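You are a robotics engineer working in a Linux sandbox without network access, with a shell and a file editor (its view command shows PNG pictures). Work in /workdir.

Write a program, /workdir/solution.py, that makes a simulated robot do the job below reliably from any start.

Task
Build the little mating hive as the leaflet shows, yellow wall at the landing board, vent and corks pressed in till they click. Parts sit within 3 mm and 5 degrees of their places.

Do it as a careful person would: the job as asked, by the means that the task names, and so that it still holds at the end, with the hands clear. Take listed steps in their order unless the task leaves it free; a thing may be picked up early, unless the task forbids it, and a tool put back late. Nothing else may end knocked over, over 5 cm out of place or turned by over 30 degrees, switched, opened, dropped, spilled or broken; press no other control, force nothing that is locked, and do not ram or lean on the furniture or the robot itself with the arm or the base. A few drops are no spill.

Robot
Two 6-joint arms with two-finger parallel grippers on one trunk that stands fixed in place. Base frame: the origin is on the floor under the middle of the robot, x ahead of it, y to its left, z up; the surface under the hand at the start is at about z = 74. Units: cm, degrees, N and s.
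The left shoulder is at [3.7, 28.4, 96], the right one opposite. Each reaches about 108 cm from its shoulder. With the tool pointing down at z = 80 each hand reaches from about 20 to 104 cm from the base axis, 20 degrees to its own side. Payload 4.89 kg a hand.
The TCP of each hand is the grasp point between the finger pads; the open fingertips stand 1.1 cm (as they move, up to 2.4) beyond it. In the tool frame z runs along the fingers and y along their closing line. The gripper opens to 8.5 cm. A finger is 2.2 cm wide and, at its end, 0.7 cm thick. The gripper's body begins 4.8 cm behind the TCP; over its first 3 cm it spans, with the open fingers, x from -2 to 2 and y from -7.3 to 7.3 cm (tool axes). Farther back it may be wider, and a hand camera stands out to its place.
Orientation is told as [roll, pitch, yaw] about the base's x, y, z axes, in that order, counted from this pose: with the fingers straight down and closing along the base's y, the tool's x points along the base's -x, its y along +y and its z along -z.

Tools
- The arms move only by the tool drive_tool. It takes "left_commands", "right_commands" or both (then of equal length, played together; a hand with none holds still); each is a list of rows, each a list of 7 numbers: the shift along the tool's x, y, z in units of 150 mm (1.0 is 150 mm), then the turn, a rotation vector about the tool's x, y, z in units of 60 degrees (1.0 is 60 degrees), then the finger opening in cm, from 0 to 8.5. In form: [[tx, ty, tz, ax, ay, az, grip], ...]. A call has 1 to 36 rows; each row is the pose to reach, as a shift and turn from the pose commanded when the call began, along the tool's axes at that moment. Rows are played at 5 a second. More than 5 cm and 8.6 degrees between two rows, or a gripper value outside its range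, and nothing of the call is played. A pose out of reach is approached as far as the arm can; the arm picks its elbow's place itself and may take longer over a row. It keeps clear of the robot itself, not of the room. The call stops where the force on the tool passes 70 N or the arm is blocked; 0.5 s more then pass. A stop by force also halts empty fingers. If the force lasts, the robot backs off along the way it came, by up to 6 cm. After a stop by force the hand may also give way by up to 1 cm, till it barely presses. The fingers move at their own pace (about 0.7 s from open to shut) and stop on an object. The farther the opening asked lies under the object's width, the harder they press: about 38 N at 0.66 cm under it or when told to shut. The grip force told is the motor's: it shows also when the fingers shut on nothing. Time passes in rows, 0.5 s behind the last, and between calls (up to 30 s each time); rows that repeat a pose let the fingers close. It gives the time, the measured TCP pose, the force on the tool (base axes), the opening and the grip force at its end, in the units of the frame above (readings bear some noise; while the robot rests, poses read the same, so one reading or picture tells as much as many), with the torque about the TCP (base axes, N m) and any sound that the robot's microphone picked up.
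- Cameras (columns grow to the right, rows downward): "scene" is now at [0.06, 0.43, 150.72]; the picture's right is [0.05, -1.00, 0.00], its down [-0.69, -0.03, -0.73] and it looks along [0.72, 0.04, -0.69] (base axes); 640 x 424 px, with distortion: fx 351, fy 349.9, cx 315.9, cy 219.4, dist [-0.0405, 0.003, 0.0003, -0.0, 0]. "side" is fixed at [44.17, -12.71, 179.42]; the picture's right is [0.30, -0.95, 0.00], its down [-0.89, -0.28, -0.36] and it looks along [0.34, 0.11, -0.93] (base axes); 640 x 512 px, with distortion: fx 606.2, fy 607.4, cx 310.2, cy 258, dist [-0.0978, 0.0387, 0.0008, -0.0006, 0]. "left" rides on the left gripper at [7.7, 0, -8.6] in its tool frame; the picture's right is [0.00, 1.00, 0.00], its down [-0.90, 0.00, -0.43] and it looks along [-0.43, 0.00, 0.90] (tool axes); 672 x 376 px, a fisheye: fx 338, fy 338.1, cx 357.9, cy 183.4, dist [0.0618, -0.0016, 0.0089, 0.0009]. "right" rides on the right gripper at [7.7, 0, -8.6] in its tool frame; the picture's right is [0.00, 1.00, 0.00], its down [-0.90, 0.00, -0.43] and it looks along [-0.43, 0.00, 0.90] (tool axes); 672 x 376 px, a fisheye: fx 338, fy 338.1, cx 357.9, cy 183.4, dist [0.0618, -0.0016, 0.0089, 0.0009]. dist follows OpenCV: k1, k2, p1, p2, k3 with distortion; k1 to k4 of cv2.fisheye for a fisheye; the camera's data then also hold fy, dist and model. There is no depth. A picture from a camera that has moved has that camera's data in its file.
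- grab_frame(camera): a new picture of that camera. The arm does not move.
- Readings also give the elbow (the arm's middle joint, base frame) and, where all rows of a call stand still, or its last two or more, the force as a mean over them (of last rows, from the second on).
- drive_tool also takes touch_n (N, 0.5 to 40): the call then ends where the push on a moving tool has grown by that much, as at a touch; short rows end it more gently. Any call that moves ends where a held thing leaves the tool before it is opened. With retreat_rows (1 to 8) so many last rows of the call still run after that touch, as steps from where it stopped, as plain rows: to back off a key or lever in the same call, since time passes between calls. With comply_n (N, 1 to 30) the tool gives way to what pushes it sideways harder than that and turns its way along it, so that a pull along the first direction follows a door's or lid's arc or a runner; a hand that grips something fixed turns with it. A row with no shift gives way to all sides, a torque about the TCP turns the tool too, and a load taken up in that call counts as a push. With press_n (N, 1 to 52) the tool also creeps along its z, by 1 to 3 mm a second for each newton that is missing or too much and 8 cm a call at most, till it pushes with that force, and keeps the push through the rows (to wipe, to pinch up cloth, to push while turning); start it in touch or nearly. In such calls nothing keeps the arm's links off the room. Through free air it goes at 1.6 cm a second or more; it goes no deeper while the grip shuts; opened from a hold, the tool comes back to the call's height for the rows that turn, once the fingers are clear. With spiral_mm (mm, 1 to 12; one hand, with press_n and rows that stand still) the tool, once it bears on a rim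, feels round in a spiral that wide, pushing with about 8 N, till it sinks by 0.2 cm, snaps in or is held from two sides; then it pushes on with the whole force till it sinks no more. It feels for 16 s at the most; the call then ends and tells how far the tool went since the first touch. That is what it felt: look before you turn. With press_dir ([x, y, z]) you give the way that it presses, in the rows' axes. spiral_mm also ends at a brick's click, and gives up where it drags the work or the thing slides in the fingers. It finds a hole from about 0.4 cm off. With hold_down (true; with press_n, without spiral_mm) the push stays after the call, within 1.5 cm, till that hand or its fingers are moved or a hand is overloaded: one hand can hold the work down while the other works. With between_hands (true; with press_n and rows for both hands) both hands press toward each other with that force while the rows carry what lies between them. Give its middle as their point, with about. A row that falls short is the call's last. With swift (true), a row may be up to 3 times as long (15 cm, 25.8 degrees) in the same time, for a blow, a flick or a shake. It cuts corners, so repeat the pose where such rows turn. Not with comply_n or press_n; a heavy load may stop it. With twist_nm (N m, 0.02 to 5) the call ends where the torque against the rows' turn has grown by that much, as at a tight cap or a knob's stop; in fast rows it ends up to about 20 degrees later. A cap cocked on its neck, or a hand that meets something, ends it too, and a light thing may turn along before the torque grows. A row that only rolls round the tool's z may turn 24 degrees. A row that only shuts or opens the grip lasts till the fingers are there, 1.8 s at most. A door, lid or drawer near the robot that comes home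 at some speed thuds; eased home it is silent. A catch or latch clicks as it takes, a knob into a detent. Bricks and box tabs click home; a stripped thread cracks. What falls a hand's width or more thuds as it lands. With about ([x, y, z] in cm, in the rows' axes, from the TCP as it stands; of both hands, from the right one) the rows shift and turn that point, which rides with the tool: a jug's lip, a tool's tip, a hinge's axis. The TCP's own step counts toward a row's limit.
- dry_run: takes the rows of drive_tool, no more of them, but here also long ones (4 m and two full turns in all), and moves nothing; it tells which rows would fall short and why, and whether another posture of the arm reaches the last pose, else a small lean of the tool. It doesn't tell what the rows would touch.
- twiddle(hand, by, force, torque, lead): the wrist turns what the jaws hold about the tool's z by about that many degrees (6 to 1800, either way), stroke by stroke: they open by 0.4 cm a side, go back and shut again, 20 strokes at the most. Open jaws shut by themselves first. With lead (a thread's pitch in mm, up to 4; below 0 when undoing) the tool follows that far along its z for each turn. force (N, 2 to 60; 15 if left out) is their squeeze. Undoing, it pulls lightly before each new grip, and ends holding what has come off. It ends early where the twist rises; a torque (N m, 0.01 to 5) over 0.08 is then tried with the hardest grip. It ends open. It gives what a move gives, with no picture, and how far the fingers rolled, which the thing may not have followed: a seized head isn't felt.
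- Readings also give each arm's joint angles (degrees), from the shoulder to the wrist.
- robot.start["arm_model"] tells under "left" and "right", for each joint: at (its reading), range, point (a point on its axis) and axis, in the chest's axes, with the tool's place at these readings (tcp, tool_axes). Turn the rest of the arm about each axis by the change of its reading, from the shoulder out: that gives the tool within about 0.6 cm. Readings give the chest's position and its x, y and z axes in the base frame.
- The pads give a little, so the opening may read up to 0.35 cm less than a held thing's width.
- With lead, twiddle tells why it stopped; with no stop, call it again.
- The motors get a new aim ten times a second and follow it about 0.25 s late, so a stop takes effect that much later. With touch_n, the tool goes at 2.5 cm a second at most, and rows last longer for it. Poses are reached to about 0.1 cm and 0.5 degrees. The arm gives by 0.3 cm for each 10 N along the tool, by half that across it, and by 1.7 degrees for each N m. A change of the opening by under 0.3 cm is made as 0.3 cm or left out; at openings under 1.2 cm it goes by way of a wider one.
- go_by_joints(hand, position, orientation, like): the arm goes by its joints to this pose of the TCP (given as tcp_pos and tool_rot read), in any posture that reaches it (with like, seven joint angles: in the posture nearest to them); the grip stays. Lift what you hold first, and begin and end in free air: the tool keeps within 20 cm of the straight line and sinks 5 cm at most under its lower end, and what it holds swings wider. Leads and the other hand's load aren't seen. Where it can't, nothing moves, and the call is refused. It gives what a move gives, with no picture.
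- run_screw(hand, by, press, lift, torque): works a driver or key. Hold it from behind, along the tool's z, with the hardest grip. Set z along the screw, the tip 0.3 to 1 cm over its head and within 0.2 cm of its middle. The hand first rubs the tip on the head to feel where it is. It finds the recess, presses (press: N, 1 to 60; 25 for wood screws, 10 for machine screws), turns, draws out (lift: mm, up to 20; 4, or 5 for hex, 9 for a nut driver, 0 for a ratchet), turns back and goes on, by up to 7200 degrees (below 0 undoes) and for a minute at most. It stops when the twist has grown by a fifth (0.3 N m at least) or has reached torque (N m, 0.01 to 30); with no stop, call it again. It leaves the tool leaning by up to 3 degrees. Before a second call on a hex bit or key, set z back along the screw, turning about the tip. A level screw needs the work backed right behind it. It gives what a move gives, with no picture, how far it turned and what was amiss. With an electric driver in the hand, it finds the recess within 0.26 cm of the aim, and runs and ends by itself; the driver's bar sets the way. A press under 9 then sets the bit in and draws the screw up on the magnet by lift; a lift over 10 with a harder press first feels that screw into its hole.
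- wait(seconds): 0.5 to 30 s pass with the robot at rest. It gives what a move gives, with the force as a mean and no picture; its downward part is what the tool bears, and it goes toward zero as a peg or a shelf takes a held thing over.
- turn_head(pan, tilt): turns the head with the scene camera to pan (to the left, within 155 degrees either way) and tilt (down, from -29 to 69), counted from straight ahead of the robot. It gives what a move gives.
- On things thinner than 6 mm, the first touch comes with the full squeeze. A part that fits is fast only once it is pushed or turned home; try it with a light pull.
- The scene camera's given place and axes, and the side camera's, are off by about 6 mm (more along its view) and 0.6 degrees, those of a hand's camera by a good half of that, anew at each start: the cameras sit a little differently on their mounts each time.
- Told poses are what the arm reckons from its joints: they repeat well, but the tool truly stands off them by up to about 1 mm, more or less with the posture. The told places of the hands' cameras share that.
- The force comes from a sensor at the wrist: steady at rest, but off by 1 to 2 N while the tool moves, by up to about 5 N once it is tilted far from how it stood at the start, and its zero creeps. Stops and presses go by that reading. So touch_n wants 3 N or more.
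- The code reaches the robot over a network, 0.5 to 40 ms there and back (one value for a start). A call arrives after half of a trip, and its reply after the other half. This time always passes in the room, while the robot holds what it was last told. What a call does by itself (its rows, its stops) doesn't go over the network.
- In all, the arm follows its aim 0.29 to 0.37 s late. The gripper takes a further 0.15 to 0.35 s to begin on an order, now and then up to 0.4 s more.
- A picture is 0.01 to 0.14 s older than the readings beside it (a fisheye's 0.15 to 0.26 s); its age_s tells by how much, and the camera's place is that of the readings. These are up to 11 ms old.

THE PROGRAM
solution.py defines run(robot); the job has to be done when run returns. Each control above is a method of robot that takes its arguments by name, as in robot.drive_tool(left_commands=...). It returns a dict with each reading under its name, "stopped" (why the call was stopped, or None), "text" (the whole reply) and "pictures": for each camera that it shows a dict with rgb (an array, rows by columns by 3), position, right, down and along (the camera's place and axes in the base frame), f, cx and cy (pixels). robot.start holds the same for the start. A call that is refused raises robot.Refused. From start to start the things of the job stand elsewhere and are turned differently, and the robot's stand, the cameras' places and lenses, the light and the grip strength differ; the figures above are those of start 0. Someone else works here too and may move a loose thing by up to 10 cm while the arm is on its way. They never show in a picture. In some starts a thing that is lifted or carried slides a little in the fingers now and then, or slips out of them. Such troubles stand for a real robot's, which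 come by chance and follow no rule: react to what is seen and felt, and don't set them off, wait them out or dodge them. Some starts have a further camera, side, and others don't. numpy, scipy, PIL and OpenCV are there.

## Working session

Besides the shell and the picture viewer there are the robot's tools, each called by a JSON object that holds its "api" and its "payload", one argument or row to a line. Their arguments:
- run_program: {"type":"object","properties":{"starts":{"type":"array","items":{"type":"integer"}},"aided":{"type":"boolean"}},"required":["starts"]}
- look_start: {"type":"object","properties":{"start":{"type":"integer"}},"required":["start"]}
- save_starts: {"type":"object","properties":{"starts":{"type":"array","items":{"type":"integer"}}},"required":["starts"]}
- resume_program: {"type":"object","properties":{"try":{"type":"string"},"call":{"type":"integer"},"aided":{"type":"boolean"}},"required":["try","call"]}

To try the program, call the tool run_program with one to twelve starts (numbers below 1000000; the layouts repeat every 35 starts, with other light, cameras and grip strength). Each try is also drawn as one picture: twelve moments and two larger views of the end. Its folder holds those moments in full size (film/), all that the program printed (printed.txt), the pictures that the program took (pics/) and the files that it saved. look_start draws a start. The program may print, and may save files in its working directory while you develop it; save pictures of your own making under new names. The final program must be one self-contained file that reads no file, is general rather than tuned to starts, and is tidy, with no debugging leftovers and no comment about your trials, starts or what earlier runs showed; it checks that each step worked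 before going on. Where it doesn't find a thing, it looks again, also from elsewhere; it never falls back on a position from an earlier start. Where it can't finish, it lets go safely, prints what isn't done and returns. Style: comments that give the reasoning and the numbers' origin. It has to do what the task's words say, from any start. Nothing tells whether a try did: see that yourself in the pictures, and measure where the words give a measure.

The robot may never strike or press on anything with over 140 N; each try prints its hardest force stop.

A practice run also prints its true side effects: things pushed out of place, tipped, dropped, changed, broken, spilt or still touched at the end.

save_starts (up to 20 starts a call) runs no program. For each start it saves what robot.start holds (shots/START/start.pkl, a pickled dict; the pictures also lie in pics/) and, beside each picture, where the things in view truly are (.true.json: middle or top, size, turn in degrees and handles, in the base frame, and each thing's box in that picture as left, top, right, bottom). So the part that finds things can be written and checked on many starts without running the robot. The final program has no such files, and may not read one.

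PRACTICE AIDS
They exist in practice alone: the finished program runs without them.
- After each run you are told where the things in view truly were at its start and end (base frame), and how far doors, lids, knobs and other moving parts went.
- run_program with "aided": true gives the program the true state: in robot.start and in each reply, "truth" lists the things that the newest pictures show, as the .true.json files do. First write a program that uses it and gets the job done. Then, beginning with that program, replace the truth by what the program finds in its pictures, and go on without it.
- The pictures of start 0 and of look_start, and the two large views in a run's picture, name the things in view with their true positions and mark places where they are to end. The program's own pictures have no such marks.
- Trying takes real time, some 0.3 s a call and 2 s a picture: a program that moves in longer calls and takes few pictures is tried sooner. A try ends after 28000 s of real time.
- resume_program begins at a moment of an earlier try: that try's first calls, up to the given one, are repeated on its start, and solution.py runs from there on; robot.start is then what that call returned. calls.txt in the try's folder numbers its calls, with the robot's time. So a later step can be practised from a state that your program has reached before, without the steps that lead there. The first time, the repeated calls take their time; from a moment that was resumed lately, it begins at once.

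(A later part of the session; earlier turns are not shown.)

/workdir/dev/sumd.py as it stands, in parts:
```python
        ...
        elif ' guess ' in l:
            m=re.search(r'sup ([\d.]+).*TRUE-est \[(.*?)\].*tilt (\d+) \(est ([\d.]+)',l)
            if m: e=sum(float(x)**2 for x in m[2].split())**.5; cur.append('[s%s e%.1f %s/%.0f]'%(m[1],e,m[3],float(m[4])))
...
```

```bash
cd /workdir && sed -n '/STEP 6/,/STEP 7/p' runs/023_start128/log.txt | cut -c1-220 | head -150
```

```text
239 STEP 6 feeder t=974
240 PLAN feeder (70.05 -35.97 74.00 y0.2) right grip [ 0.    0.   10.63] tilt 0 drop 0 cost 0.1
242   sight#242 feeder  sup 0.67 hits 133 [ 0.02 -0.04  0.    0.    0.   -0.05] TRUE-est [-0.07 -0.09  0.  ] yaw -0.2 tilt 0 (est 0.0) z [74.0, 83.4]
251   sight#251 floor  sup 0.54 hits 382 [ 0.01 -0.03  0.    0.   -0.   -0.16] TRUE-est [0.02 0.06 0.  ] yaw -0.3 tilt 0 (est 0.0) z [74.0, 87.8]
251    agree [array([ 0.04,  0.16,  0.07, -0.05, -0.17, -0.06])] 0.73
251   sight#251 feeder held sup 0.40 hits 128 + [ 0.02  0.06  0.22  0.05 -0.18 -0.  ] TRUE-est [-0.03 -0.03 -0.17] yaw -0.3 tilt 0 (est 0.2) z [91.9, 101.4]
251    slid 0.43 [ 0.04  0.03  0.25 -0.    0.84  0.03] TRUE-est [-0.13 -0.   -0.2 ] yaw -0.3 tilt 0 (est 1.0) z [91.9, 101.4]
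251    slid 0.49 [ 0.02 -0.13  0.26 -1.28 -0.32  0.31] TRUE-est [-0.02  0.06 -0.21] yaw -0.6 tilt 0 (est 1.2) z [91.9, 101.4]
272    bears 0.75 [-0.13 -0.74  4.21  6.05  9.97 -0.  ] -0.46 0.0 [0. 0.]
273    bears 0.75 [-0.8  -1.52  5.2  -3.02 -3.98 -2.  ] 0.54 0.0 [0.1 0. ]
274    bears 0.75 [ -0.93  -1.17   4.95  -9.08 -13.95  -6.  ] 1.08 0.0 [0.1 0.1]
275    bears 0.75 [ -1.69   0.38   4.62  18.9  -19.1    3.  ] 1.8 0.0 [ 0.1 -0.1]
276    bears 0.75 [ -0.48   0.68   4.05  28.86 -26.16   2.  ] 1.74 0.0 [ 0.1 -0.2]
277    bears 0.75 [ -0.73  -0.05   5.05   4.92 -14.03  -1.  ] 0.97 0.0 [0.1 0. ]
278    bears 0.75 [ -0.71  -1.6    5.24  -2.13 -23.99  -8.  ] 1.36 0.0 [0.1 0.2]
279    bears 0.75 [ -0.87  -1.3    4.91   3.93 -12.02  -3.  ] 0.97 0.0 [0.1 0.3]
280    bears 0.75 [ -0.16   1.23   4.27  16.88 -22.09   2.  ] 1.27 0.0 [0.1 0.1]
281    bears 0.75 [ -1.53   0.86   4.81   9.92 -15.05   2.  ] 1.46 0.0 [ 0.1 -0.1]
282    bears 0.75 [-0.56  0.46  4.62 18.97 -6.1   2.  ] 0.58 0.0 [ 0.1 -0.3]
283    bears 0.75 [ 0.35 -0.49  4.47 13.97 -6.08 -5.  ] 0.13 0.0 [ 0.1 -0.1]
284    bears 0.75 [-0.41 -1.68  5.51 -5.04 -7.97 -4.  ] 0.5 0.0 [0.3 0.1]
285    bears 0.75 [-0.88 -0.4   5.45  2.99 -1.02  1.  ] 0.42 0.0 [0.3 0. ]
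290   sight#290 floor  sup 0.53 hits 402 [-0.   -0.02  0.    0.   -0.   -0.09] TRUE-est [ 0.02 -0.03  0.  ] yaw -0.2 tilt 0 (est 0.0) z [74.0, 87.8]
290    agree [array([ 0.07,  0.18,  0.08, -0.01, -0.21, -0.08])] 0.71
290   sight#290 feeder held sup 0.46 hits 156 + [-0.03  0.01 -0.01  0.02  0.06 -0.01] TRUE-est [-0.04  0.03 -0.13] yaw -0.4 tilt 2 (est 0.1) z [91.6, 101.1]
290    slid 0.46 [-0.03  0.01 -0.01  0.02  0.06 -0.01] TRUE-est [-0.04  0.03 -0.13] yaw -0.4 tilt 2 (est 0.1) z [91.6, 101.1]
290    slid 0.47 [-0.04  0.04 -0.01  0.14  0.15 -0.28] TRUE-est [-0.04  0.01 -0.14] yaw -0.1 tilt 2 (est 0.3) z [91.6, 101.1]
311    bears 0.75 [-1.3  -0.54  4.83  4.97 -7.02 -0.  ] 0.97 0.0 [0. 0.]
312    bears 0.75 [ -0.32  -1.4    4.95  -4.07 -18.98  -6.  ] 1.02 0.0 [0.  0.1]
313    bears 0.75 [-0.67 -0.77  5.1   9.02  4.96 -0.  ] 0.09 0.0 [ 0.  -0.1]
314    bears 0.75 [ 0.01  0.18  4.72 26.99 -2.11 -4.  ] 0.1 0.0 [-0.1 -0.2]
315    bears 0.75 [ 0.33 -1.06  3.22  7.01  2.97 -2.  ] -0.45 0.0 [0.1 0. ]
316    bears 0.75 [-0.84 -1.25  4.86  7.02  3.97 -1.  ] 0.22 0.0 [0.3 0. ]
317    bears 0.75 [-0.39 -1.79  4.77  3.01  1.99 -0.  ] 0.1 0.0 [0.4 0.1]
318    bears 0.75 [ 0.88  0.35  4.36 19.03  6.93 -6.  ] -0.84 0.0 [ 0.2 -0.1]
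319    bears 0.75 [ -0.18   0.41   4.7    9.92 -21.04  -1.  ] 1.11 0.0 [ 0.  -0.1]
320    bears 0.75 [-0.97  0.29  5.47  1.99 -3.01  4.  ] 0.54 0.0 [ 0.  -0.3]
321    bears 0.75 [ -0.15   4.72   3.31  22.94 -16.09  17.  ] 1.21 0.0 [ 0.  -0.5]
322    bears 0.75 [-0.86  0.04  3.97 12.98 -5.05 -1.  ] 0.8 0.0 [ 0.  -0.3]
323    bears 0.75 [-0.12 -0.77  5.12  4.02  3.98 -1.  ] -0.12 0.0 [ 0.  -0.1]
324    bears 0.75 [ 0.14  0.14  5.12 22.   -0.09 -3.  ] -0.06 0.0 [-0.1 -0.2]
329   sight#329 floor  sup 0.55 hits 415 [ 0.02  0.06 -0.    0.   -0.   -0.11] TRUE-est [0.1  0.01 0.  ] yaw -0.1 tilt 0 (est 0.0) z [74.0, 87.8]
329    agree [array([ 0.06,  0.18,  0.07, -0.01, -0.1 , -0.11])] 0.73
329   sight#329 feeder held sup 0.47 hits 158 + [ 0.01  0.01 -0.02  0.03  0.07 -0.02] TRUE-est [ 0.02  0.07 -0.17] yaw -0.4 tilt 2 (est 0.1) z [91.6, 101.2]
329    slid 0.47 [ 0.01  0.01 -0.02  0.02  0.09 -0.03] TRUE-est [ 0.01  0.07 -0.17] yaw -0.4 tilt 2 (est 0.1) z [91.6, 101.2]
329    slid 0.48 [ 0.01  0.04 -0.02  0.12  0.17 -0.32] TRUE-est [ 0.01  0.05 -0.17] yaw -0.1 tilt 2 (est 0.2) z [91.6, 101.2]
351    bears 0.6 [ -0.74  -0.76   7.33   0.97 -17.    -1.  ] 0.77 0.0 [0. 0.]
352    bears 0.6 [ 0.56 -2.2   7.49  7.02  9.99 -0.  ] -0.48 0.0 [0.  0.1]
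353    bears 0.6 [-0.43 -1.74  7.7  -0.94 29.    5.  ] -0.72 0.0 [0.1 0.1]
354    bears 0.6 [  1.38  -0.19   7.25  22.98  -9.05 -10.  ] -0.17 0.0 [-0.1  0.1]
355    bears 0.6 [  0.78   0.8    6.75  27.98 -11.05  -3.  ] 0.1 0.0 [-0.2  0. ]
356    bears 0.6 [ -0.47  -0.98   7.41   6.98 -11.01  -2.  ] 0.49 0.0 [0.  0.2]
357    bears 0.6 [-0.15 -2.37  7.56  3.03 12.99 -6.  ] -0.34 0.0 [0.  0.4]
358    bears 0.6 [-0.27 -2.51  7.64 -0.02 -8.   -6.  ] 0.32 0.0 [0.2 0.4]
359    bears 0.6 [ 0.93 -1.98  7.21  6.03 12.99 -4.  ] -0.71 0.0 [0.2 0.5]
360    bears 0.6 [ 0.62 -1.92  7.32  0.04 18.    2.  ] -0.76 0.0 [0.3 0.5]
361    bears 0.6 [ 0.51 -0.53  6.96 10.02 10.98 -5.  ] -0.53 0.0 [0.1 0.5]
362    bears 0.6 [  2.02  -0.09   6.26  10.98 -11.02  -6.  ] -0.36 0.0 [-0.1  0.5]
363    bears 0.6 [  1.42  -0.1    6.05  13.97 -15.03  -5.  ] 0.01 0.0 [-0.3  0.5]
364    bears 0.6 [ -0.72  -1.56   7.44 -10.03 -13.98  -5.  ] 0.66 0.0 [-0.1  0.7]
365    bears 0.6 [  0.13  -1.35   7.14  -4.04 -18.99  -6.  ] 0.56 0.0 [-0.1  0.9]
366    bears 0.6 [  0.63  -0.35   6.84   2.97 -13.01  -1.  ] 0.21 0.0 [-0.1  0.8]
367    TROUBLE the feeder does not go in
373   sight#373 feeder held sup 0.57 hits 178 + [ 0.05  0.05 -0.22  0.17 -0.11 -0.11] TRUE-est [-0.06  0.01  0.06] yaw 0.0 tilt 2 (est 0.4) z [79.2, 88.8]
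373    slid 0.58 [ 0.06  0.05 -0.23  0.17 -0.1  -0.11] TRUE-est [-0.06  0.01  0.07] yaw 0.0 tilt 2 (est 0.4) z [79.2, 88.8]
378   sight#378 feeder  sup 0.66 hits 118 [-0.03  0.02  0.    0.    0.   -0.24] TRUE-est [-0.   -0.05  0.  ] yaw 0.3 tilt 0 (est 0.0) z [74.0, 83.4]
396   sight#396 roof  sup 0.88 hits 837 + [ 0.05  0.05 -0.    0.    0.    0.13] TRUE-est [-0.07  0.06  0.03] yaw -0.3 tilt 0 (est 0.0) z [74.0, 79.8]
396   sight#396 crown board  sup 0.67 hits 1186 + [-0.06 -0.03  0.    0.    0.    0.02] TRUE-est [ 0.12 -0.13  0.  ] yaw 0.1 tilt 0 (est 0.0) z [74.0, 76.2]
396   sight#396 feeder  sup 0.67 hits 313 + [ 0.02 -0.04  0.    0.    0.    0.21] TRUE-est [-0.02 -0.01  0.  ] yaw 0.1 tilt 0 (est 0.0) z [74.0, 83.4]
396   sight#396 floor  sup 0.64 hits 1890 + [ 0.01 -0.05  0.   -0.    0.    0.  ] TRUE-est [0.09 0.06 0.  ] yaw -0.1 tilt 0 (est 0.0) z [74.0, 87.8]
396   sight#396 excluder  sup 0.78 hits 382 + [-0.01  0.02  0.    0.    0.   -0.02] TRUE-est [ 0.06  0.01 -0.05] yaw 0.0 tilt 0 (est 0.0) z [74.7, 84.2]
396   sight#396 frame  sup 0.74 hits 765 + [-0.01 -0.01 -0.    0.    0.    0.07] TRUE-est [ 0.03 -0.04  0.  ] yaw 0.1 tilt 0 (est 0.0) z [75.8, 84.2]
396   sight#396 frame  sup 0.79 hits 492 + [-0.01  0.02  0.    0.    0.   -0.05] TRUE-est [-0.02  0.05  0.  ] yaw 0.0 tilt 0 (est 0.0) z [75.8, 84.2]
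396   sight#396 frame  sup 0.71 hits 505 + [-0.04  0.03  0.    0.    0.   -0.05] TRUE-est [0.   0.03 0.  ] yaw 0.1 tilt 0 (est 0.0) z [75.8, 84.2]
396   sight#396 frame  sup 0.62 hits 474 + [ 0.07 -0.02  0.    0.    0.   -0.06] TRUE-est [-0.05 -0.04  0.  ] yaw 0.2 tilt 0 (est 0.0) z [75.8, 84.2]
396   sight#396 cork  sup 0.67 hits 108 + [-0.01 -0.    0.    0.    0.   -0.  ] TRUE-est [-5.97 -3.69  0.  ] yaw 32.8 tilt 0 (est 0.0) z [74.0, 76.0]
396   sight#396 cork  sup 0.65 hits 99 + [-0.04  0.02 -0.    0.    0.   -0.  ] TRUE-est [ 0.04 -0.18  0.  ] yaw 31.3 tilt 0 (est 0.0) z [74.0, 76.0]
396 PLAN feeder (70.02 -35.99 74.00 y-0.1) right grip [ 0.    0.   10.63] tilt 0 drop 0 cost 0.1
398   sight#398 feeder  sup 0.67 hits 132 [-0.02  0.01 -0.    0.    0.   -0.27] TRUE-est [ 0.   -0.02  0.  ] yaw 0.3 tilt 0 (est 0.0) z [74.0, 83.4]
407   sight#407 floor  sup 0.52 hits 364 [ 0.03  0.03 -0.    0.   -0.   -0.02] TRUE-est [0.07 0.03 0.  ] yaw -0.1 tilt 0 (est 0.0) z [74.0, 87.8]
407    agree [array([ 0.05,  0.2 ,  0.08, -0.02, -0.16, -0.09])] 0.74
407   sight#407 feeder held sup 0.42 hits 132 + [-0.15  0.01  0.09 -0.15  0.3  -0.01] TRUE-est [ 0.01 -0.06 -0.17] yaw 0.2 tilt 0 (est 0.3) z [91.9, 101.3]
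407    slid 0.42 [-0.15  0.01  0.09 -0.15  0.35 -0.03] TRUE-est [ 0.01 -0.06 -0.17] yaw 0.2 tilt 0 (est 0.3) z [91.9, 101.3]
407    slid 0.47 [-0.14 -0.28  0.11 -1.8   0.59  0.24] TRUE-est [-0.02  0.1  -0.18] yaw -0.0 tilt 0 (est 1.9) z [91.9, 101.3]
429    bears 0.6 [-0.15 -2.    5.16  5.01  5.99  4.  ] -0.19 0.0 [0. 0.]
430    bears 0.6 [-0.44 -2.06  5.1   2.02 11.    6.  ] -0.28 0.0 [0.1 0.1]
431    bears 0.6 [ 0.32 -0.13  4.55 24.01  5.96 -4.  ] -0.47 0.0 [-0.1 -0.1]
432    bears 0.6 [-0.4   0.91  4.56 21.02 10.97 -6.  ] -0.34 0.0 [-0.2 -0.1]
433    bears 0.6 [-0.71 -1.37  6.04  3.04 26.    3.  ] -0.7 0.0 [ 0.  -0.1]
434    bears 0.6 [-0.11 -2.05  5.39 -2.96 25.    6.  ] -1.0 0.0 [ 0.2 -0.1]
435    bears 0.6 [-0.   -2.29  5.76 -0.96 27.    6.  ] -1.06 0.0 [ 0.3 -0.1]
436    bears 0.6 [ 0.02 -0.91  5.08 13.03 20.98 -0.  ] -0.95 0.0 [ 0.1 -0.1]
437    bears 0.6 [ 0.15  0.43  4.53 29.01  5.95 -8.  ] -0.38 0.0 [-0.1 -0.1]
438    bears 0.6 [ 0.15  0.59  5.1  28.02 12.96 -8.  ] -0.65 0.0 [-0.3 -0.1]
439    bears 0.6 [-0.16 -2.22  5.29 12.03 17.98  3.  ] -0.7 0.0 [-0.1 -0.1]
440    bears 0.6 [-0.95 -1.87  5.   -2.96 27.    7.  ] -0.77 0.0 [ 0.1 -0.1]
441    bears 0.6 [-0.2  -0.95  4.78 12.03 18.98  1.  ] -0.8 0.0 [ 0.  -0.1]
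446   sight#446 floor  sup 0.53 hits 375 [-0.02  0.01 -0.    0.   -0.   -0.03] TRUE-est [0.09 0.02 0.  ] yaw -0.1 tilt 0 (est 0.0) z [74.0, 87.8]
446    agree [array([ 0.06,  0.22,  0.07,  0.01, -0.16, -0.07])] 0.76
446   sight#446 feeder held sup 0.46 hits 150 + [-0.02  0.08  0.05  0.17 -0.39 -0.07] TRUE-est [-0.01  0.06 -0.18] yaw 0.1 tilt 2 (est 0.3) z [91.7, 101.3]
446    slid 0.46 [-0.02  0.08  0.05  0.16 -0.44 -0.07] TRUE-est [-0.01  0.06 -0.19] yaw 0.1 tilt 2 (est 0.4) z [91.7, 101.3]
446    slid 0.46 [-0.02  0.39  0.07  1.97 -0.43 -0.23] TRUE-est [-0.   -0.11 -0.19] yaw 0.3 tilt 2 (est 2.0) z [91.7, 101.3]
468    bears 0.6 [-1.34 -1.    7.73  9.99 -8.01  1.  ] 0.65 0.0 [0. 0.]
469    bears 0.6 [-0.13 -1.83  7.55  0.99 -9.   -3.  ] 0.31 0.0 [0.  0.1]
470    bears 0.6 [-1.4   0.49  7.27 26.01  7.97  6.  ] 0.21 0.0 [ 0.  -0.1]
471    bears 0.6 [ -0.35   0.93   5.61  32.98 -15.04   6.  ] 0.76 0.0 [-0.1 -0.2]
472    bears 0.6 [  0.43  -1.2    5.24   8.99 -13.01  -3.  ] 0.37 0.0 [-0.1  0. ]
473    bears 0.6 [ 0.26 -1.42  7.08 15.   -1.02 -3.  ] -0.05 0.0 [-0.1  0.2]
474    bears 0.6 [-0.26 -1.96  7.62  6.   -1.01 -0.  ] 0.11 0.0 [0.  0.3]
475    bears 0.6 [ 0.99  0.37  6.64 29.    2.97 -2.  ] -0.46 0.0 [-0.2  0.1]
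476    bears 0.6 [  0.5    0.99   5.31  19.98 -16.02  -8.  ] 0.46 0.0 [-0.4  0.1]
477    bears 0.6 [ -0.7    2.38   5.82  30.99 -11.03   1.  ] 0.72 0.0 [-0.4 -0.1]
478    bears 0.6 [  0.41   2.33   5.13  33.99 -10.04  -2.  ] 0.25 0.0 [-0.4 -0.3]
479    bears 0.6 [ 0.3  -0.97  5.34 15.99 -9.02 -0.  ] 0.25 0.0 [-0.2 -0.1]
480    bears 0.6 [-0.42 -2.24  7.24 -0.01 -8.   -3.  ] 0.39 0.0 [0.  0.1]
481    bears 0.6 [ 1.55 -0.87  7.11 11.01  9.99 -2.  ] -0.84 0.0 [0. 0.]
482    bears 0.6 [-0.02 -0.58  7.42 15.01  8.98 -3.  ] -0.27 0.0 [-0.1  0. ]
487   sight#487 floor  sup 0.55 hits 389 [-0.02 -0.03  0.    0.   -0.   -0.01] TRUE-est [0.11 0.05 0.  ] yaw -0.1 tilt 0 (est 0.0) z [74.0, 87.8]
487    agree [array([ 0.05,  0.22,  0.04,  0.02, -0.17, -0.07])] 0.73
487   sight#487 feeder held sup 0.43 hits 148 + [-0.02  0.02  0.01  0.12 -0.08 -0.04] TRUE-est [ 0.    0.12 -0.17] yaw -0.1 tilt 2 (est 0.1) z [91.6, 101.2]
487    slid 0.43 [-0.02  0.02  0.    0.12 -0.08 -0.03] TRUE-est [ 0.    0.12 -0.17] yaw -0.1 tilt 2 (est 0.1) z [91.6, 101.2]
487    slid 0.48 [-0.03  0.15  0.03  0.95 -0.04 -0.1 ] TRUE-est [ 0.01  0.05 -0.19] yaw -0.1 tilt 2 (est 0.9) z [91.6, 101.2]
509    bears 0.6 [-1.23 -0.8   7.13  7.    0.99  1.  ] 0.38 0.0 [0. 0.]
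510    bears 0.6 [ -0.61  -1.95   7.08  -1.01 -13.    -6.  ] 0.62 0.0 [0.  0.1]
511    bears 0.6 [  0.06   0.5    6.9   17.98 -19.02  -0.  ] 0.61 0.0 [ 0.  -0.1]
512    bears 0.6 [ -1.05   1.45   6.84  25.98 -19.03   1.  ] 1.0 0.0 [ 0.  -0.2]
513    bears 0.6 [-0.24 -1.14  7.14  3.99 -6.   -3.  ] 0.27 0.0 [0. 0.]
514    bears 0.6 [ -0.24  -1.7    6.87 -16.    -4.98  -3.  ] 0.25 0.0 [0.2 0.2]
515    bears 0.6 [ -0.23  -1.76   6.55  -9.01 -11.99  -4.  ] 0.5 0.0 [0.3 0.3]
516    bears 0.6 [ 0.44 -1.03  6.48 18.    0.98  1.  ] -0.2 0.0 [0.3 0.1]
517    bears 0.6 [ 0.46  0.44  6.54 30.   -4.03 -1.  ] -0.03 0.0 [ 0.1 -0.1]
518    bears 0.6 [-0.5   2.21  6.95 28.   -3.03  1.  ] 0.27 0.0 [-0.1 -0.3]
519    bears 0.6 [ -0.89  -1.07   7.21   4.99 -15.    -4.  ] 0.77 0.0 [ 0.1 -0.1]
520    bears 0.6 [-0.   -1.45  6.82  9.    1.99 -2.  ] -0.07 0.0 [0.1 0.1]
521    bears 0.6 [ 1.07 -0.58  6.44 16.   -1.02 -3.  ] -0.36 0.0 [0. 0.]
522    TROUBLE the feeder does not go in
528   sight#528 feeder held sup 0.51 hits 162 + [ 0.03  0.09 -0.22  0.24  0.07 -0.07] TRUE-est [-0.03  0.04  0.04] yaw -0.5 tilt 2 (est 0.2) z [79.2, 88.8]
528    slid 0.51 [ 0.03  0.08 -0.23  0.23  0.09 -0.07] TRUE-est [-0.03  0.05  0.05] yaw -0.5 tilt 2 (est 0.2) z [79.2, 88.8]
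528    slid 0.62 [ 0.04  0.33 -0.21  1.85  0.   -0.17] TRUE-est [-0.03 -0.07  0.04] yaw -0.4 tilt 2 (est 1.7) z [79.2, 88.8]
533   sight#533 feeder  sup 0.67 hits 136 [ 0.01 -0.03  0.    0.    0.   -0.07] TRUE-est [ 0.02 -0.09  0.  ] yaw 0.2 tilt 0 (est 0.0) z [74.0, 83.4]
551   sight#551 roof  sup 0.90 hits 844 + [-0.01 -0.01  0.    0.    0.   -0.07] TRUE-est [-0.06  0.07  0.03] yaw -0.3 tilt 0 (est 0.0) z [74.0, 79.8]
551   sight#551 crown board  sup 0.67 hits 1182 + [ 0.01  0.    0.    0.    0.   -0.01] TRUE-est [ 0.11 -0.13  0.  ] yaw 0.1 tilt 0 (est 0.0) z [74.0, 76.2]
551   sight#551 feeder  sup 0.68 hits 319 + [ 0.03 -0.    0.    0.    0.    0.18] TRUE-est [-0.01 -0.09  0.  ] yaw 0.0 tilt 0 (est 0.0) z [74.0, 83.4]
551   sight#551 floor  sup 0.65 hits 1914 + [-0.02  0.01 -0.   -0.    0.    0.05] TRUE-est [0.03 0.04 0.  ] yaw -0.1 tilt 0 (est 0.0) z [74.0, 87.8]
551   sight#551 excluder  sup 0.81 hits 387 + [-0.02 -0.01  0.    0.    0.    0.03] TRUE-est [ 0.09  0.01 -0.05] yaw 0.0 tilt 0 (est 0.0) z [74.7, 84.2]
551   sight#551 frame  sup 0.74 hits 754 + [ 0.02  0.01  0.    0.    0.   -0.01] TRUE-est [ 0.01 -0.05  0.  ] yaw 0.1 tilt 0 (est 0.0) z [75.8, 84.2]
551   sight#551 frame  sup 0.79 hits 488 + [-0.03 -0.01  0.    0.    0.   -0.02] TRUE-est [0.   0.05 0.  ] yaw 0.0 tilt 0 (est 0.0) z [75.8, 84.2]
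551   sight#551 frame  sup 0.72 hits 505 + [-0.01 -0.    0.    0.    0.   -0.03] TRUE-est [0.01 0.03 0.  ] yaw 0.1 tilt 0 (est 0.0) z [75.8, 84.2]
551   sight#551 frame  sup 0.63 hits 481 + [-0.01  0.01 -0.    0.    0.    0.04] TRUE-est [-0.04 -0.05  0.  ] yaw 0.1 tilt 0 (est 0.0) z [75.8, 84.2]
551   sight#551 cork  sup 0.66 hits 107 + [ 0.03  0.    0.    0.    0.   -0.  ] TRUE-est [-5.99 -3.69  0.  ] yaw 32.8 tilt 0 (est 0.0) z [74.0, 76.0]
```

```bash
cd /workdir && sed -n '/STEP 6/,/STEP 7/p' runs/023_start128/log.txt | cut -c1-220 | tail -n +150 | grep -v "sight#551\|sight#5[6-9][0-9] \(frame\|cork\|roof\|crown\|excl\)" | head -70; for r in runs/023_start1*; do echo $r $(sed -n '/STEP 6/,/STEP 7/p' $r/log.txt | grep -c bears) $(sed -n '/STEP 6/,/STEP 7/p' $r/log.txt | grep "held sup" | tail -1 | sed 's/.*TRUE-est//'); done
```

```text
551 PLAN feeder (70.01 -35.91 74.00 y-0.0) right grip [ 0.    0.   10.63] tilt 0 drop 0 cost 0.1
553   sight#553 feeder  sup 0.67 hits 130 [-0.01 -0.02  0.    0.    0.   -0.18] TRUE-est [-0.   -0.07  0.  ] yaw 0.2 tilt 0 (est 0.0) z [74.0, 83.4]
559   sight#559 feeder  sup 0.10 hits 20 [ 0.12  0.51  0.    0.    0.   -2.5 ] TRUE-est [ 5.82 -3.01  0.  ] yaw -0.3 tilt 0 (est 0.0) z [74.0, 83.4]
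559    TROUBLE the feeder is not where it should be
567   guess feeder [ 75.87 -38.65  78.7 ] up [0. 0. 1.] sup 0.70 hits 580 TRUE-est [-0.06 -0.06  0.  ] yaw -0.1 tilt 0 (est 0.0) z [74.0, 83.4]
567   guess feeder [ 75.87 -38.65  78.7 ] up [0. 0. 1.] sup 0.70 hits 580 TRUE-est [-0.06 -0.06  0.  ] yaw -0.1 tilt 0 (est 0.0) z [74.0, 83.4]
567 PLAN feeder (75.87 -38.65 74.00 y-2.9) right grip [ 0.    0.   10.63] tilt 0 drop 0 cost 0.1
569   sight#569 feeder  sup 0.70 hits 139 [-0.04  0.04  0.    0.    0.    0.05] TRUE-est [-0.03 -0.1   0.  ] yaw -0.2 tilt 0 (est 0.0) z [74.0, 83.4]
578   sight#578 floor  sup 0.54 hits 376 [ 0.02  0.03 -0.    0.   -0.   -0.04] TRUE-est [0.   0.02 0.  ] yaw -0.1 tilt 0 (est 0.0) z [74.0, 87.8]
578    agree [array([ 0.05,  0.2 ,  0.05, -0.04, -0.15, -0.06])] 0.73
578   sight#578 feeder held sup 0.41 hits 131 + [ 0.04  0.05  0.11  0.05 -0.23  0.03] TRUE-est [ 0.05 -0.07 -0.14] yaw -0.0 tilt 0 (est 0.1) z [91.9, 101.3]
578    slid 0.42 [0.04 0.04 0.12 0.05 0.58 0.04] TRUE-est [-0.01 -0.06 -0.15] yaw -0.0 tilt 0 (est 0.7) z [91.9, 101.3]
578    slid 0.42 [ 0.04  0.05  0.13 -0.38  0.15 -0.02] TRUE-est [ 0.02 -0.1  -0.16] yaw 0.0 tilt 0 (est 0.5) z [91.9, 101.3]
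605    bears -0.15 [ -1.66  -0.84   5.77   8.97 -28.01  -0.  ] 1.79 0.0 [0. 0.]
609   sight#609 floor  sup 0.51 hits 289 [-0.06  0.   -0.    0.   -0.   -0.02] TRUE-est [0.06 0.01 0.  ] yaw -0.1 tilt 0 (est 0.0) z [74.0, 87.8]
609    agree [array([ 0.09,  0.2 ,  0.03,  0.02, -0.17, -0.07])] 0.71
609   sight#609 feeder  sup 0.62 hits 190 + [-0.06  0.03  0.   -0.   -0.   -0.05] TRUE-est [-0.03 -0.09  0.  ] yaw -0.0 tilt 0 (est 0.0) z [75.6, 85.0]
609    off seat 0.18 feeder TRUE [ 0.  -0.1 -0. ] yaw 0.0 tilt 0
609 STEP 7 excluder t=1904
runs/023_start128 86 [ 0.05 -0.07 -0.14] yaw -0.0 tilt 0 (est 0.1) z [91.9, 101.3]
runs/023_start129 1 [ 0.03 0.01 -0.11] yaw 0.3 tilt 0 (est 0.4) z [91.8, 101.3]
runs/023_start130 1 [ 0.03 -0.03 -0.12] yaw -0.1 tilt 0 (est 0.4) z [91.9, 101.3]
runs/023_start131 1 [-0.06 0.05 -0.1 ] yaw -0.0 tilt 0 (est 0.3) z [92.0, 101.4]
runs/023_start132 1 [-0.2 0.14 -0.07] yaw 0.4 tilt 0 (est 0.3) z [91.9, 101.3]
runs/023_start133 1 [ 0.02 -0.06 -0.2 ] yaw 0.0 tilt 1 (est 0.3) z [91.9, 101.4]
runs/023_start134 1 [ 0.04 -0.03 -0.12] yaw 0.2 tilt 0 (est 0.3) z [91.9, 101.4]
runs/023_start135 1 [-0.08 -0.01 -0.27] yaw -0.3 tilt 0 (est 0.6) z [91.2, 100.6]
runs/023_start136 1 [ 0.03 -0.05 -0.09] yaw -0.1 tilt 0 (est 0.2) z [91.9, 101.3]
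runs/023_start137 1 [-0.1 0.04 -0.1 ] yaw -0.2 tilt 0 (est 0.4) z [91.9, 101.3]
runs/023_start138 1 [-0. 0.03 -0.15] yaw 0.1 tilt 0 (est 0.2) z [91.9, 101.3]
runs/023_start139 1 [-0.18 -0.05 -0.06] yaw 0.0 tilt 0 (est 0.3) z [91.8, 101.3]
```

```bash
cd /workdir && cat src/20_parts.py && cat dev/trace.py
```

```text
# ---------------------------------------------------------------- the parts
# All sizes were measured in the hand cameras' pictures.  A part's frame has its origin under
# the middle of its foot, x along its length and z up.  The floor's frame is the hive's: the
# landing board lies at -y and the feeder's rib at +x.

DECK, RIM, POST_TOP = 1.6, 11.2, 13.8       # tops of the floor plate, the walls and the posts
FRAME_NOTCHES, EXCLUDER_NOTCH = (-8.2, -5.0, -1.8, 1.4), 3.8
ENTRANCE = -3.4                             # x of the entrance, the gate and the vent's hole


class Shape:
    """Boxes and upright discs (x, y, radius, bottom, top), with round holes (x, y, radius, top).

    The edges are sampled once: each sample has a place, a direction and the normals of the two
    faces that meet in it.
    """

    def __init__(self, boxes=(), discs=(), holes=(), rounded=False, spacing=0.3, least=1):
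        self.boxes = np.array(list(boxes) + [box(x - r, x + r, y - r, y + r, z0, z1) for x, y, r, z0, z1 in discs])
        cores = [box(x - a * r, x + a * r, y - b * r, y + b * r, z0, z1) for x, y, r, z0, z1 in discs
                 for a, b in ((0.38, 0.92), (0.7, 0.7), (0.92, 0.38))]
        self.opaque = np.array(list(boxes) + cores)
        self.discs, self.holes, self.round = discs, holes, not boxes
        self.low, self.high = self.boxes[:, 0].min(0), self.boxes[:, 1].max(0)
        self.middle, self.radius = (self.low + self.high) / 2, norm(self.high - self.low) / 2
        samples = []
        for corners, way, ends in itertools.product(np.array(boxes, float), range(2 if rounded else 3),
                                                    itertools.product((0, 1), (0, 1))):
            axes = np.eye(3)[[way, (way + 1) % 3, (way + 2) % 3]]
            start = dot(axes, corners[[0, *ends]]) @ axes
            length = (corners[1] - corners[0])[way]
            for along in np.linspace(0, length, 2 * max(least, int(length / spacing)) + 1)[1::2]:
                samples.append([start + along * axes[0], axes[0], axes[1] * (2 * ends[0] - 1), axes[2] * (2 * ends[1] - 1)])
        rings = [(x, y, r, z, 1, up) for x, y, r, z0, z1 in discs for z, up in ((z0, -1), (z1, 1))]
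        for x, y, r, z, outward, up in rings + [(*hole, -1, 1) for hole in holes]:
            for angle in np.linspace(0, 2 * np.pi, 48, endpoint=False):
                spoke = np.array([np.cos(angle), np.sin(angle), 0])
                samples.append([[x, y, z] + r * spoke, [-spoke[1], spoke[0], 0], outward * spoke, [0, 0, up]])
        # A disc's side counts as 24 flat faces; the edge between two of them shows only as an outline.
        for (x, y, r, z0, z1), angle in itertools.product(discs, range(0, 360, 15)):
            spoke, one, other = (frame(yaw=angle + turn)[:3, 0] for turn in (0, -7.5, 7.5))
            samples += [[[x, y, z] + r * spoke, [0, 0, 1], one, other] for z in np.arange(z0 + 0.2, z1 - 0.15, 0.2)]
        samples = np.array(samples, float)
        place, _, one, other = samples.transpose(1, 0, 2)
        # Where a neighbouring box carries a face on, there is no edge to see.
        self.edges = samples[~np.any([self.contains(place + 0.06 * side)
                                      for side in (one - other, other - one, one + other)], 0)]

    def contains(self, points):
        points = points[..., None, :]
        inside = ((points >= self.opaque[:, 0]) & (points <= self.opaque[:, 1])).all(-1).any(-1)
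        for x, y, r, z0, z1 in self.discs:
            inside |= (norm(points[..., 0, :2] - [x, y]) < r) & (points[..., 0, 2] >= z0) & (points[..., 0, 2] <= z1)
        for x, y, r, _ in self.holes:
            inside &= norm(points[..., 0, :2] - [x, y]) > r
        return inside

    def on_table(self, pose):
        """The pose at the height at which the shape touches the table.  The origin stands in for the floor's feet."""
        return raised(pose, TABLE - min(pose[2, 3], carry(pose, self.edges[:, 0])[:, 2].min()))

    def look_alikes(self):
        """The turns about its middle that leave the shape's outline much the same."""
        size, middle = self.high - self.low, frame(*self.middle)
        if self.round:
            turns = [frame(yaw=yaw, pitch=pitch) for pitch in range(0, 181, 45) for yaw in range(0, 360, 30 if pitch % 180 else 360)]
        else:
            turns = [turn for turn in (screw([0, 0, 0, *vector]) for vector in Rotation.create_group('O').as_rotvec(degrees=True))
                     if abs(abs(turn[:3, :3]) @ size - size).max() < 0.7]
        return [middle @ turn @ inverse(middle) for turn in turns]

    def plus(self, other, pose):
        """This shape with another one built in, which stands square to it."""
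        both = copy.copy(self)
        both.boxes = np.vstack([self.boxes, np.sort(carry(pose, other.boxes), 1)])
        both.opaque = np.vstack([self.opaque, np.sort(carry(pose, other.opaque), 1)])
        edges = other.edges @ pose[:3, :3].T
        edges[:, 0] += pose[:3, 3]
        both.edges = np.vstack([self.edges, edges])
        return both


def long_wall(front):
    """A long wall with notches for the frames and the excluder; the front one has entrance and rails."""
    cuts = [x + side * 0.91 for x in FRAME_NOTCHES for side in (-1, 1)] + [EXCLUDER_NOTCH - 0.36, EXCLUDER_NOTCH + 0.36]
    teeth = [box(x0, x1, -0.5, 0.5, 8.7, 9.6) for x0, x1 in np.reshape([-9.85, *cuts, 9.85], (-1, 2))]
    if not front:
        return teeth + [slab(9.85, 0.5, 0, 8.7)]
    rails = mirrored(2.3, 3.2, -1.3, -1.0, 0, 4.0, ys=(1,)) + mirrored(2.8, 3.2, -1.0, -0.5, 0, 4.0, ys=(1,))
    return teeth + [slab(9.85, 0.5, 1.3, 8.7), box(-9.85, ENTRANCE - 2, -0.5, 0.5, 0, 1.3),
                    box(ENTRANCE + 2, 9.85, -0.5, 0.5, 0, 1.3), *np.add(rails, [ENTRANCE, 0, 0])]


SHAPES = {
    'floor': Shape([slab(11.6, 6.8, 0.4, DECK), box(-7.6, 0.8, -9.8, -6.8, 0.4, DECK), box(4.4, 4.83, -4, 4, DECK, 2.4),
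                    *mirrored(9.95, 11.6, 5.15, 6.8, DECK, POST_TOP), *mirrored(9.35, 9.95, 6.25, 6.8, DECK, POST_TOP),
                    *mirrored(11.05, 11.6, 4.55, 5.15, DECK, POST_TOP), *mirrored(9.35, 9.95, 4.55, 5.15, DECK, POST_TOP)],
                   holes=[(ENTRANCE, 0, 1.52, DECK)]),
    'vent': Shape(discs=[(0, 0, 1.45, 0, 0.6), (0, 0, 2.0, 0.6, 0.9), (0, 0, 0.8, 0.9, 2.0)]),
    'end wall': Shape([slab(5.05, 0.5, 0, 9.6)], least=10),
    'yellow wall': Shape(long_wall(True)),
    'white wall': Shape(long_wall(False)),
    'gate': Shape([box(-2.7, 2.7, -0.2, 0.2, 0.9, 5.6), *mirrored(1.2, 2.7, -0.2, 0.2, 0, 0.9, ys=(1,))], spacing=0.15),
    'feeder': Shape([*mirrored(-4.4, 4.4, 2.15, 2.4, 0, 8.8, xs=(1,)), *mirrored(4.15, 4.4, -2.15, 2.15, 0, 8.8, ys=(1,)),
                     slab(4.15, 0.5, 0.3, 9.4)], rounded=True),
    'excluder': Shape([slab(5.1, 0.3, 0, 8.6), slab(6.2, 0.3, 8.6, 9.5)]),
    'frame': Shape([slab(6.2, 0.85, 7.5, 8.4), *mirrored(4.2, 4.9, -0.8, 0.8, 0, 7.5, ys=(1,)), slab(4.2, 0.2, 0, 7.5)]),
    'crown board': Shape([slab(9.25, 6.2, 0, 0.7), *mirrored(9.25, 11.0, -4.45, 4.45, 0, 0.7, ys=(1,)), slab(0.8, 4.5, 0.7, 2.2)],
                         holes=[(-5, 0, 1.2, 0.7), (5, 0, 1.2, 0.7)]),
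    'cork': Shape(discs=[(0, 0, 1.15, 0, 0.6), (0, 0, 1.5, 0.6, 2.0)]),
    'roof': Shape([slab(12.45, 7.65, 0, 3.75), slab(3.95, 0.85, 3.75, 5.75)]),
}

# The racks that hold the parts which cannot stand alone.  Each begins with its plate, which lies on the table.
RACKS = {
    'end wall': [slab(5.0, 2.0, -0.5, 0), *mirrored(0.7, 2.5, 0.6, 1.3, 0, 2.5)],
    **dict.fromkeys(('yellow wall', 'white wall'), [slab(9.3, 2.3, -0.5, 0), *mirrored(7.2, 9.1, 0.6, 1.3, 0, 2.5)]),
    'gate': [slab(3.7, 1.5, -0.4, 0), *mirrored(-3.7, 3.7, 0.25, 1.5, 0, 1.6, xs=(1,))],
    'excluder': [slab(6.6, 2.0, -0.7, -0.2), *mirrored(5.3, 6.6, -1.6, 1.6, -0.2, 8.6, ys=(1,)),
                 *mirrored(5.3, 6.6, 0.4, 1.6, 8.6, 9.4)],
    'frame': [slab(6.6, 1.8, -1.8, -1.3), *mirrored(5.3, 6.6, -1.8, 1.8, -1.3, 7.5, ys=(1,))],
}

# The leaflet's steps from 2 on: each part with its place in the hive.
STEPS = [('vent', frame(ENTRANCE, 0, DECK - 0.6)),
         ('end wall', frame(10.5, 0, DECK, 90)), ('end wall', frame(-10.5, 0, DECK, 90)),
         ('white wall', frame(0, 5.7, DECK)), ('yellow wall', frame(0, -5.7, DECK)),
         ('gate', frame(ENTRANCE, -6.45, DECK)), ('feeder', frame(7.4, 0, DECK, 90)),
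         ('excluder', frame(EXCLUDER_NOTCH, 0, RIM - 9.5, 90)),
         *[('frame', frame(x, 0, RIM - 8.4, 90)) for x in FRAME_NOTCHES],
         ('crown board', frame(0, 0, RIM)), ('cork', frame(5, 0, RIM + 0.1)), ('cork', frame(-5, 0, RIM + 0.1)),
         ('roof', frame(0, 0, POST_TOP - 3.0))]

# The heights of a part's foot at which it may catch on its way down: post tops, rim, rails, notches, rib, holes.
ENTRIES = {
    'vent': (DECK,), 'end wall': (POST_TOP,), 'white wall': (POST_TOP,), 'yellow wall': (POST_TOP,),
    'gate': (DECK + 4.0,), 'feeder': (POST_TOP, RIM, 2.4), 'excluder': (RIM, RIM - 8.6), 'frame': (RIM, RIM - 7.5),
    'crown board': (POST_TOP,), 'cork': (RIM + 0.7,), 'roof': (POST_TOP,),
}


class Part:
    """A part and where it is.  While an arm holds it, its pose is the one in that arm's tool frame."""

    def __init__(self, name, pose, shape=None, arm=None):
        self.name, self.pose, self.arm = name, pose, arm
        self.shape = shape or SHAPES[name]
        self.support = self.hits = 0.0      # the share and the number of its edge samples that the last fit found
        self.home = pose                    # where it stood before it was last taken
        self.grip, self.clicked, self.credit = None, False, 1.0

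    def seen_from(self, view):
        return view.tools[self.arm] @ self.pose if self.arm else self.pose

    def solids(self):
        return solids(self.pose, self.shape.boxes)

    def middle(self):
        return carry(self.pose, self.shape.middle)

    def fallen(self):
        return not self.arm and self.pose[2, 2] < 0.999

    def merit(self):
        """Ranks guesses at a pose: a high share of edges found counts for more, the more edges there were to find."""
        return self.credit * self.support * self.hits ** 0.5
import time as _time, pickle as _pickle, traceback as _tb, io as _io
np.set_printoptions(suppress=True,linewidth=200,precision=2)
LOG=[]; _N=[0]; _T0=_time.time(); _CALLS=[0]; _TRUTH=[None]
def _w(*a):
    with open('log.txt','a') as f: print('%3d'%_CALLS[0],*a,file=f)
def _p(T): return '(%.2f %.2f %.2f y%.1f)'%(*T[:3,3],heading(T))
_CL=('Builder','Arm','Bench','Part','Shape','View','Grip','Plan','Pinch')
class _P(_pickle.Pickler):
    def persistent_id(s,o):
        if isinstance(o,type) and o.__name__ in _CL: return ('class',o.__name__)
        if isinstance(o,_Robot): return ('robot',)
        if isinstance(o,Shape):
            for k,v in SHAPES.items():
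                if v is o: return ('shape',k)
        if isinstance(o,np.ndarray) and o.ndim==3 and o.shape[0]>300 and o.shape[2]==3 and o.shape[1]>300:
            return ('png',cv2.imencode('.png',o)[1].tobytes()) if o.dtype==np.uint8 else ('none',)
def _load(f,robot=None):
    class U(_pickle.Unpickler):
        def persistent_load(s,p):
            return {'class':lambda:globals()[p[1]],'robot':lambda:robot,'shape':lambda:SHAPES[p[1]],'none':lambda:None,
                    'png':lambda:cv2.imdecode(np.frombuffer(p[1],np.uint8),1)}[p[0]]()
    return U(open(f,'rb')).load()
def _dump(o,f):
    with open(f,'wb') as h: _P(h).dump(o)
_NAMES={'floor':'hive floor','yellow wall':'yellow front wall','white wall':'white long wall','end wall':'end wall','frame':'comb frame','excluder':'queen excluder','feeder':'feeder tub','gate':'entrance gate','crown board':'crown board','roof':'hive roof','vent':'vent insert','cork':'cork stopper'}
def _truth(name,T):
    th=_TRUTH[0]
    if not th: return ''
    th=th['things'] if isinstance(th,dict) else th
    sh=SHAPES[name]; c=carry(T,(sh.low+sh.high)/2)
    if name=='floor': c=carry(T,[0,-1.5,6.9])
    ts=[t for t in th if t.get('name')==_NAMES[name]]
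    if not ts: return 'no truth'
    t=min(ts,key=lambda t:norm(np.array(t['centre'])-c))
    return 'TRUE-est %s yaw %.1f tilt %s (est %.1f) z %s'%(T[:3,:3].T@(np.array(t['centre'])-c),(t['yaw']-heading(T)+45)%90-45,t.get('tilt'),np.degrees(np.arccos(np.clip(T[2,2],-1,1))),t['foot_top_z'])
def TRACE(kind,B,*a):
    if kind=='sight':
        views,part,before=a; view=views[0]; _N[0]+=1
        _w('  sight#%d'%_CALLS[0],part.name,'held' if part.arm else '','sup %.2f hits %d'%(part.support,part.hits)+' +'*(len(views)>1),between(before,part.pose),_truth(part.name,part.seen_from(view)))
        _dump((B,views,part,before),'v%03d_%s.pkl'%(_CALLS[0],part.name.replace(' ','_')))
    elif kind=='surveyed': _dump(B,'surveyed.pkl'); _w('SURVEY',[x.mount for x in B.arms.values()],['%s %.2f'%(p.name[:4],p.support) for p in B.bench.parts])
    elif kind=='off seat':
        th=_TRUTH[0]; th=th and (th['things'] if isinstance(th,dict) else th); name,seat=STEPS[B.built]; e=''
        fl=[t for t in th or [] if t['name']=='hive floor']; ts=[t for t in th or [] if t['name']==_NAMES[name]]
        if fl and ts:
            F=frame(*fl[0]['centre'],fl[0]['yaw'])@frame(0,1.5,-6.9); sh=SHAPES[name]; c=carry(seat,(sh.low+sh.high)/2)
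            t=min(ts,key=lambda t:norm(carry(inverse(F),t['centre'])-c)); e='TRUE %s yaw %.1f tilt %s'%(carry(inverse(F),t['centre'])-c,(t['yaw']-fl[0]['yaw']+45)%90-45,t.get('tilt'))
        _w('   off seat %.2f'%a[0],name,e)
    elif kind=='guess': g=a[0]; _w('  guess',g.name,g.middle(),'up',g.pose[:3,2],'sup %.2f hits %d'%(g.support,g.hits),_truth(g.name,g.pose))
    elif kind=='close': _dump((B,*a,_TRUTH[0]),'close%03d.pkl'%_CALLS[0])
    elif kind=='views': _dump((B,*a),'views%03d.pkl'%_CALLS[0])
    elif kind=='step': _dump(B,'ck%03d.pkl'%_CALLS[0]); _w('STEP',*a,'t=%.0f'%(_time.time()-_T0))
    elif kind=='plan':
        part,plan=a; g=plan.grip.pose
        _w('PLAN',part.name,_p(part.pose),plan.side,'grip',g[:3,3],'tilt %.0f'%np.degrees(np.arcsin(g[2,0])) if type(plan.grip) is Grip else 'PINCH w%.1f along %s close %s; world along %s'%(plan.grip.width,g[:3,2],g[:3,1],(part.pose@g)[:3,2]),'drop',plan.drop,'cost %.1f'%plan.cost)
    elif kind=='site': _w('SITE',_p(a[0]),[p.name for p in a[1]])
    elif kind=='TROUBLE' and not isinstance(a[0],Trouble): _w('TROUBLE',_tb.format_exc())
    elif kind=='text': _w('  ',[l for l in a[0].text.split('\n') if not any(k in l for k in('tcp_pos','joint','elbow','chest','head','torque','rot')) and not l.startswith('left_' if a[0].side=='right' else 'right_')])
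    else: _w('  ',kind,*[round(float(x),2) if isinstance(x,(float,np.floating)) else x for x in a])
class _Robot:
    def __init__(s,r): s.r=r; s.start=r.start; s.Refused=r.Refused
    def __getattr__(s,k):
        def call(**kw):
            _CALLS[0]+=1; out=getattr(s.r,k)(**kw)
            if out.get('truth'): _TRUTH[0]=out['truth']
            with open('replies.txt','a') as f: print(_CALLS[0],k,{a:(len(b) if 'commands' in a else b) for a,b in kw.items()},out['text'].replace('\n',' | '),file=f)
            snd=[l for l in out['text'].split('\n') if any(w in l.lower() for w in('sound','click','thud','heard'))]
            if snd: _w('   SOUND',[x[:160] for x in snd])
            if out.get('stopped') and 'changed by' not in str(out['stopped']): _w('   STOP',out['stopped'])
            return out
        return call
_run=run; _Builder=Builder
def run(robot):
    global Builder
    robot=_Robot(robot)
    if RESUME:
        B=_load(RESUME,robot); _CALLS[0]=int(RESUME[-7:-4]) if RESUME[-8]=='k' else int(RESUME[-8:-4])
        _Builder.__new__=lambda cls,*a: B if a and a[0] is robot else object.__new__(cls)
        _Builder.__init__=lambda s,r: None
    try: _run(robot)
    except Exception: _w(_tb.format_exc()); print(_tb.format_exc()[-600:])
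    _w('END t=%.0f'%(_time.time()-_T0))
```

```bash
cd /workdir && cat > dev/bears.py <<'EOF'
import sys,glob,re,collections
for f in sorted(glob.glob('runs/%s_start*/log.txt'%sys.argv[1])):
    cur=None; out=[]
    for l in open(f):
        m=re.match(r'\s*\d+ STEP (\d+) (.*) t=',l)
        if m: cur=[m.group(2),collections.Counter()]; out.append(cur)
        m=re.match(r'\s*\d+\s+bears (\S+)',l)
        if m and cur and float(m.group(1))>0.5: cur[1][round(float(m.group(1)))]+=1
    print(f[5:17],[(n,dict(c)) for n,c in out if c])
EOF
./py dev/bears.py 023; ./py dev/bears.py 019; grep -h "off seat" runs/023_start*/log.txt | awk '{print}' | sed 's/^ *[0-9]* *off seat//' | sort -k2,3 | awk '$1>0.6' | head -60
```

```text
023_start128 [('end wall', {12: 1}), ('yellow wall', {12: 2}), ('feeder', {1: 85}), ('excluder', {8: 1})]
023_start129 [('end wall', {12: 5})]
023_start130 []
023_start131 [('crown board', {2: 2})]
023_start132 [('crown board', {2: 2})]
023_start133 [('yellow wall', {12: 1})]
023_start134 [('frame', {1: 1})]
023_start135 []
023_start136 []
023_start137 [('end wall', {12: 1})]
023_start138 [('frame', {1: 2}), ('crown board', {3: 2, 2: 1})]
023_start139 []
019_start10/ [('roof', {4: 2})]
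019_start16/ [('frame', {1: 4}), ('crown board', {2: 1}), ('roof', {3: 3, 1: 3})]
019_start24/ [('excluder', {8: 1})]
019_start27/ [('white wall', {12: 3}), ('excluder', {8: 5, 1: 1})]
019_start30/ [('end wall', {12: 9}), ('white wall', {12: 1}), ('gate', {4: 2, 2: 1}), ('frame', {1: 2})]
019_start31/ [('end wall', {12: 2}), ('frame', {1: 2}), ('crown board', {2: 1})]
019_start32/ [('white wall', {12: 2})]
019_start34/ [('white wall', {12: 2})]
019_start4/l [('roof', {3: 2, 2: 1})]
019_start8/l [('gate', {4: 2, 3: 6, 2: 1}), ('crown board', {2: 2})]
 0.63 end wall TRUE [-0.06  0.11  0.  ] yaw 0.0 tilt 0
 0.65 end wall TRUE [ 0.1 -0.1  0. ] yaw 0.0 tilt 0
 0.71 end wall TRUE [ 0.  -0.1  0. ] yaw 0.0 tilt 0
 0.71 end wall TRUE [-0.  0.  0.] yaw 0.0 tilt 0
 0.73 end wall TRUE [0. 0. 0.] yaw 0.0 tilt 0
 0.77 end wall TRUE [ 0.  -0.1  0. ] yaw 0.0 tilt 0
 1.15 end wall TRUE [0. 0. 0.] yaw 0.0 tilt 0
 1.24 end wall TRUE [0. 0. 0.] yaw 0.0 tilt 0
 2.29 end wall TRUE [0. 0. 0.] yaw 0.0 tilt 0
 0.65 roof TRUE [-0.1  -0.1   0.03] yaw 0.0 tilt 0
```

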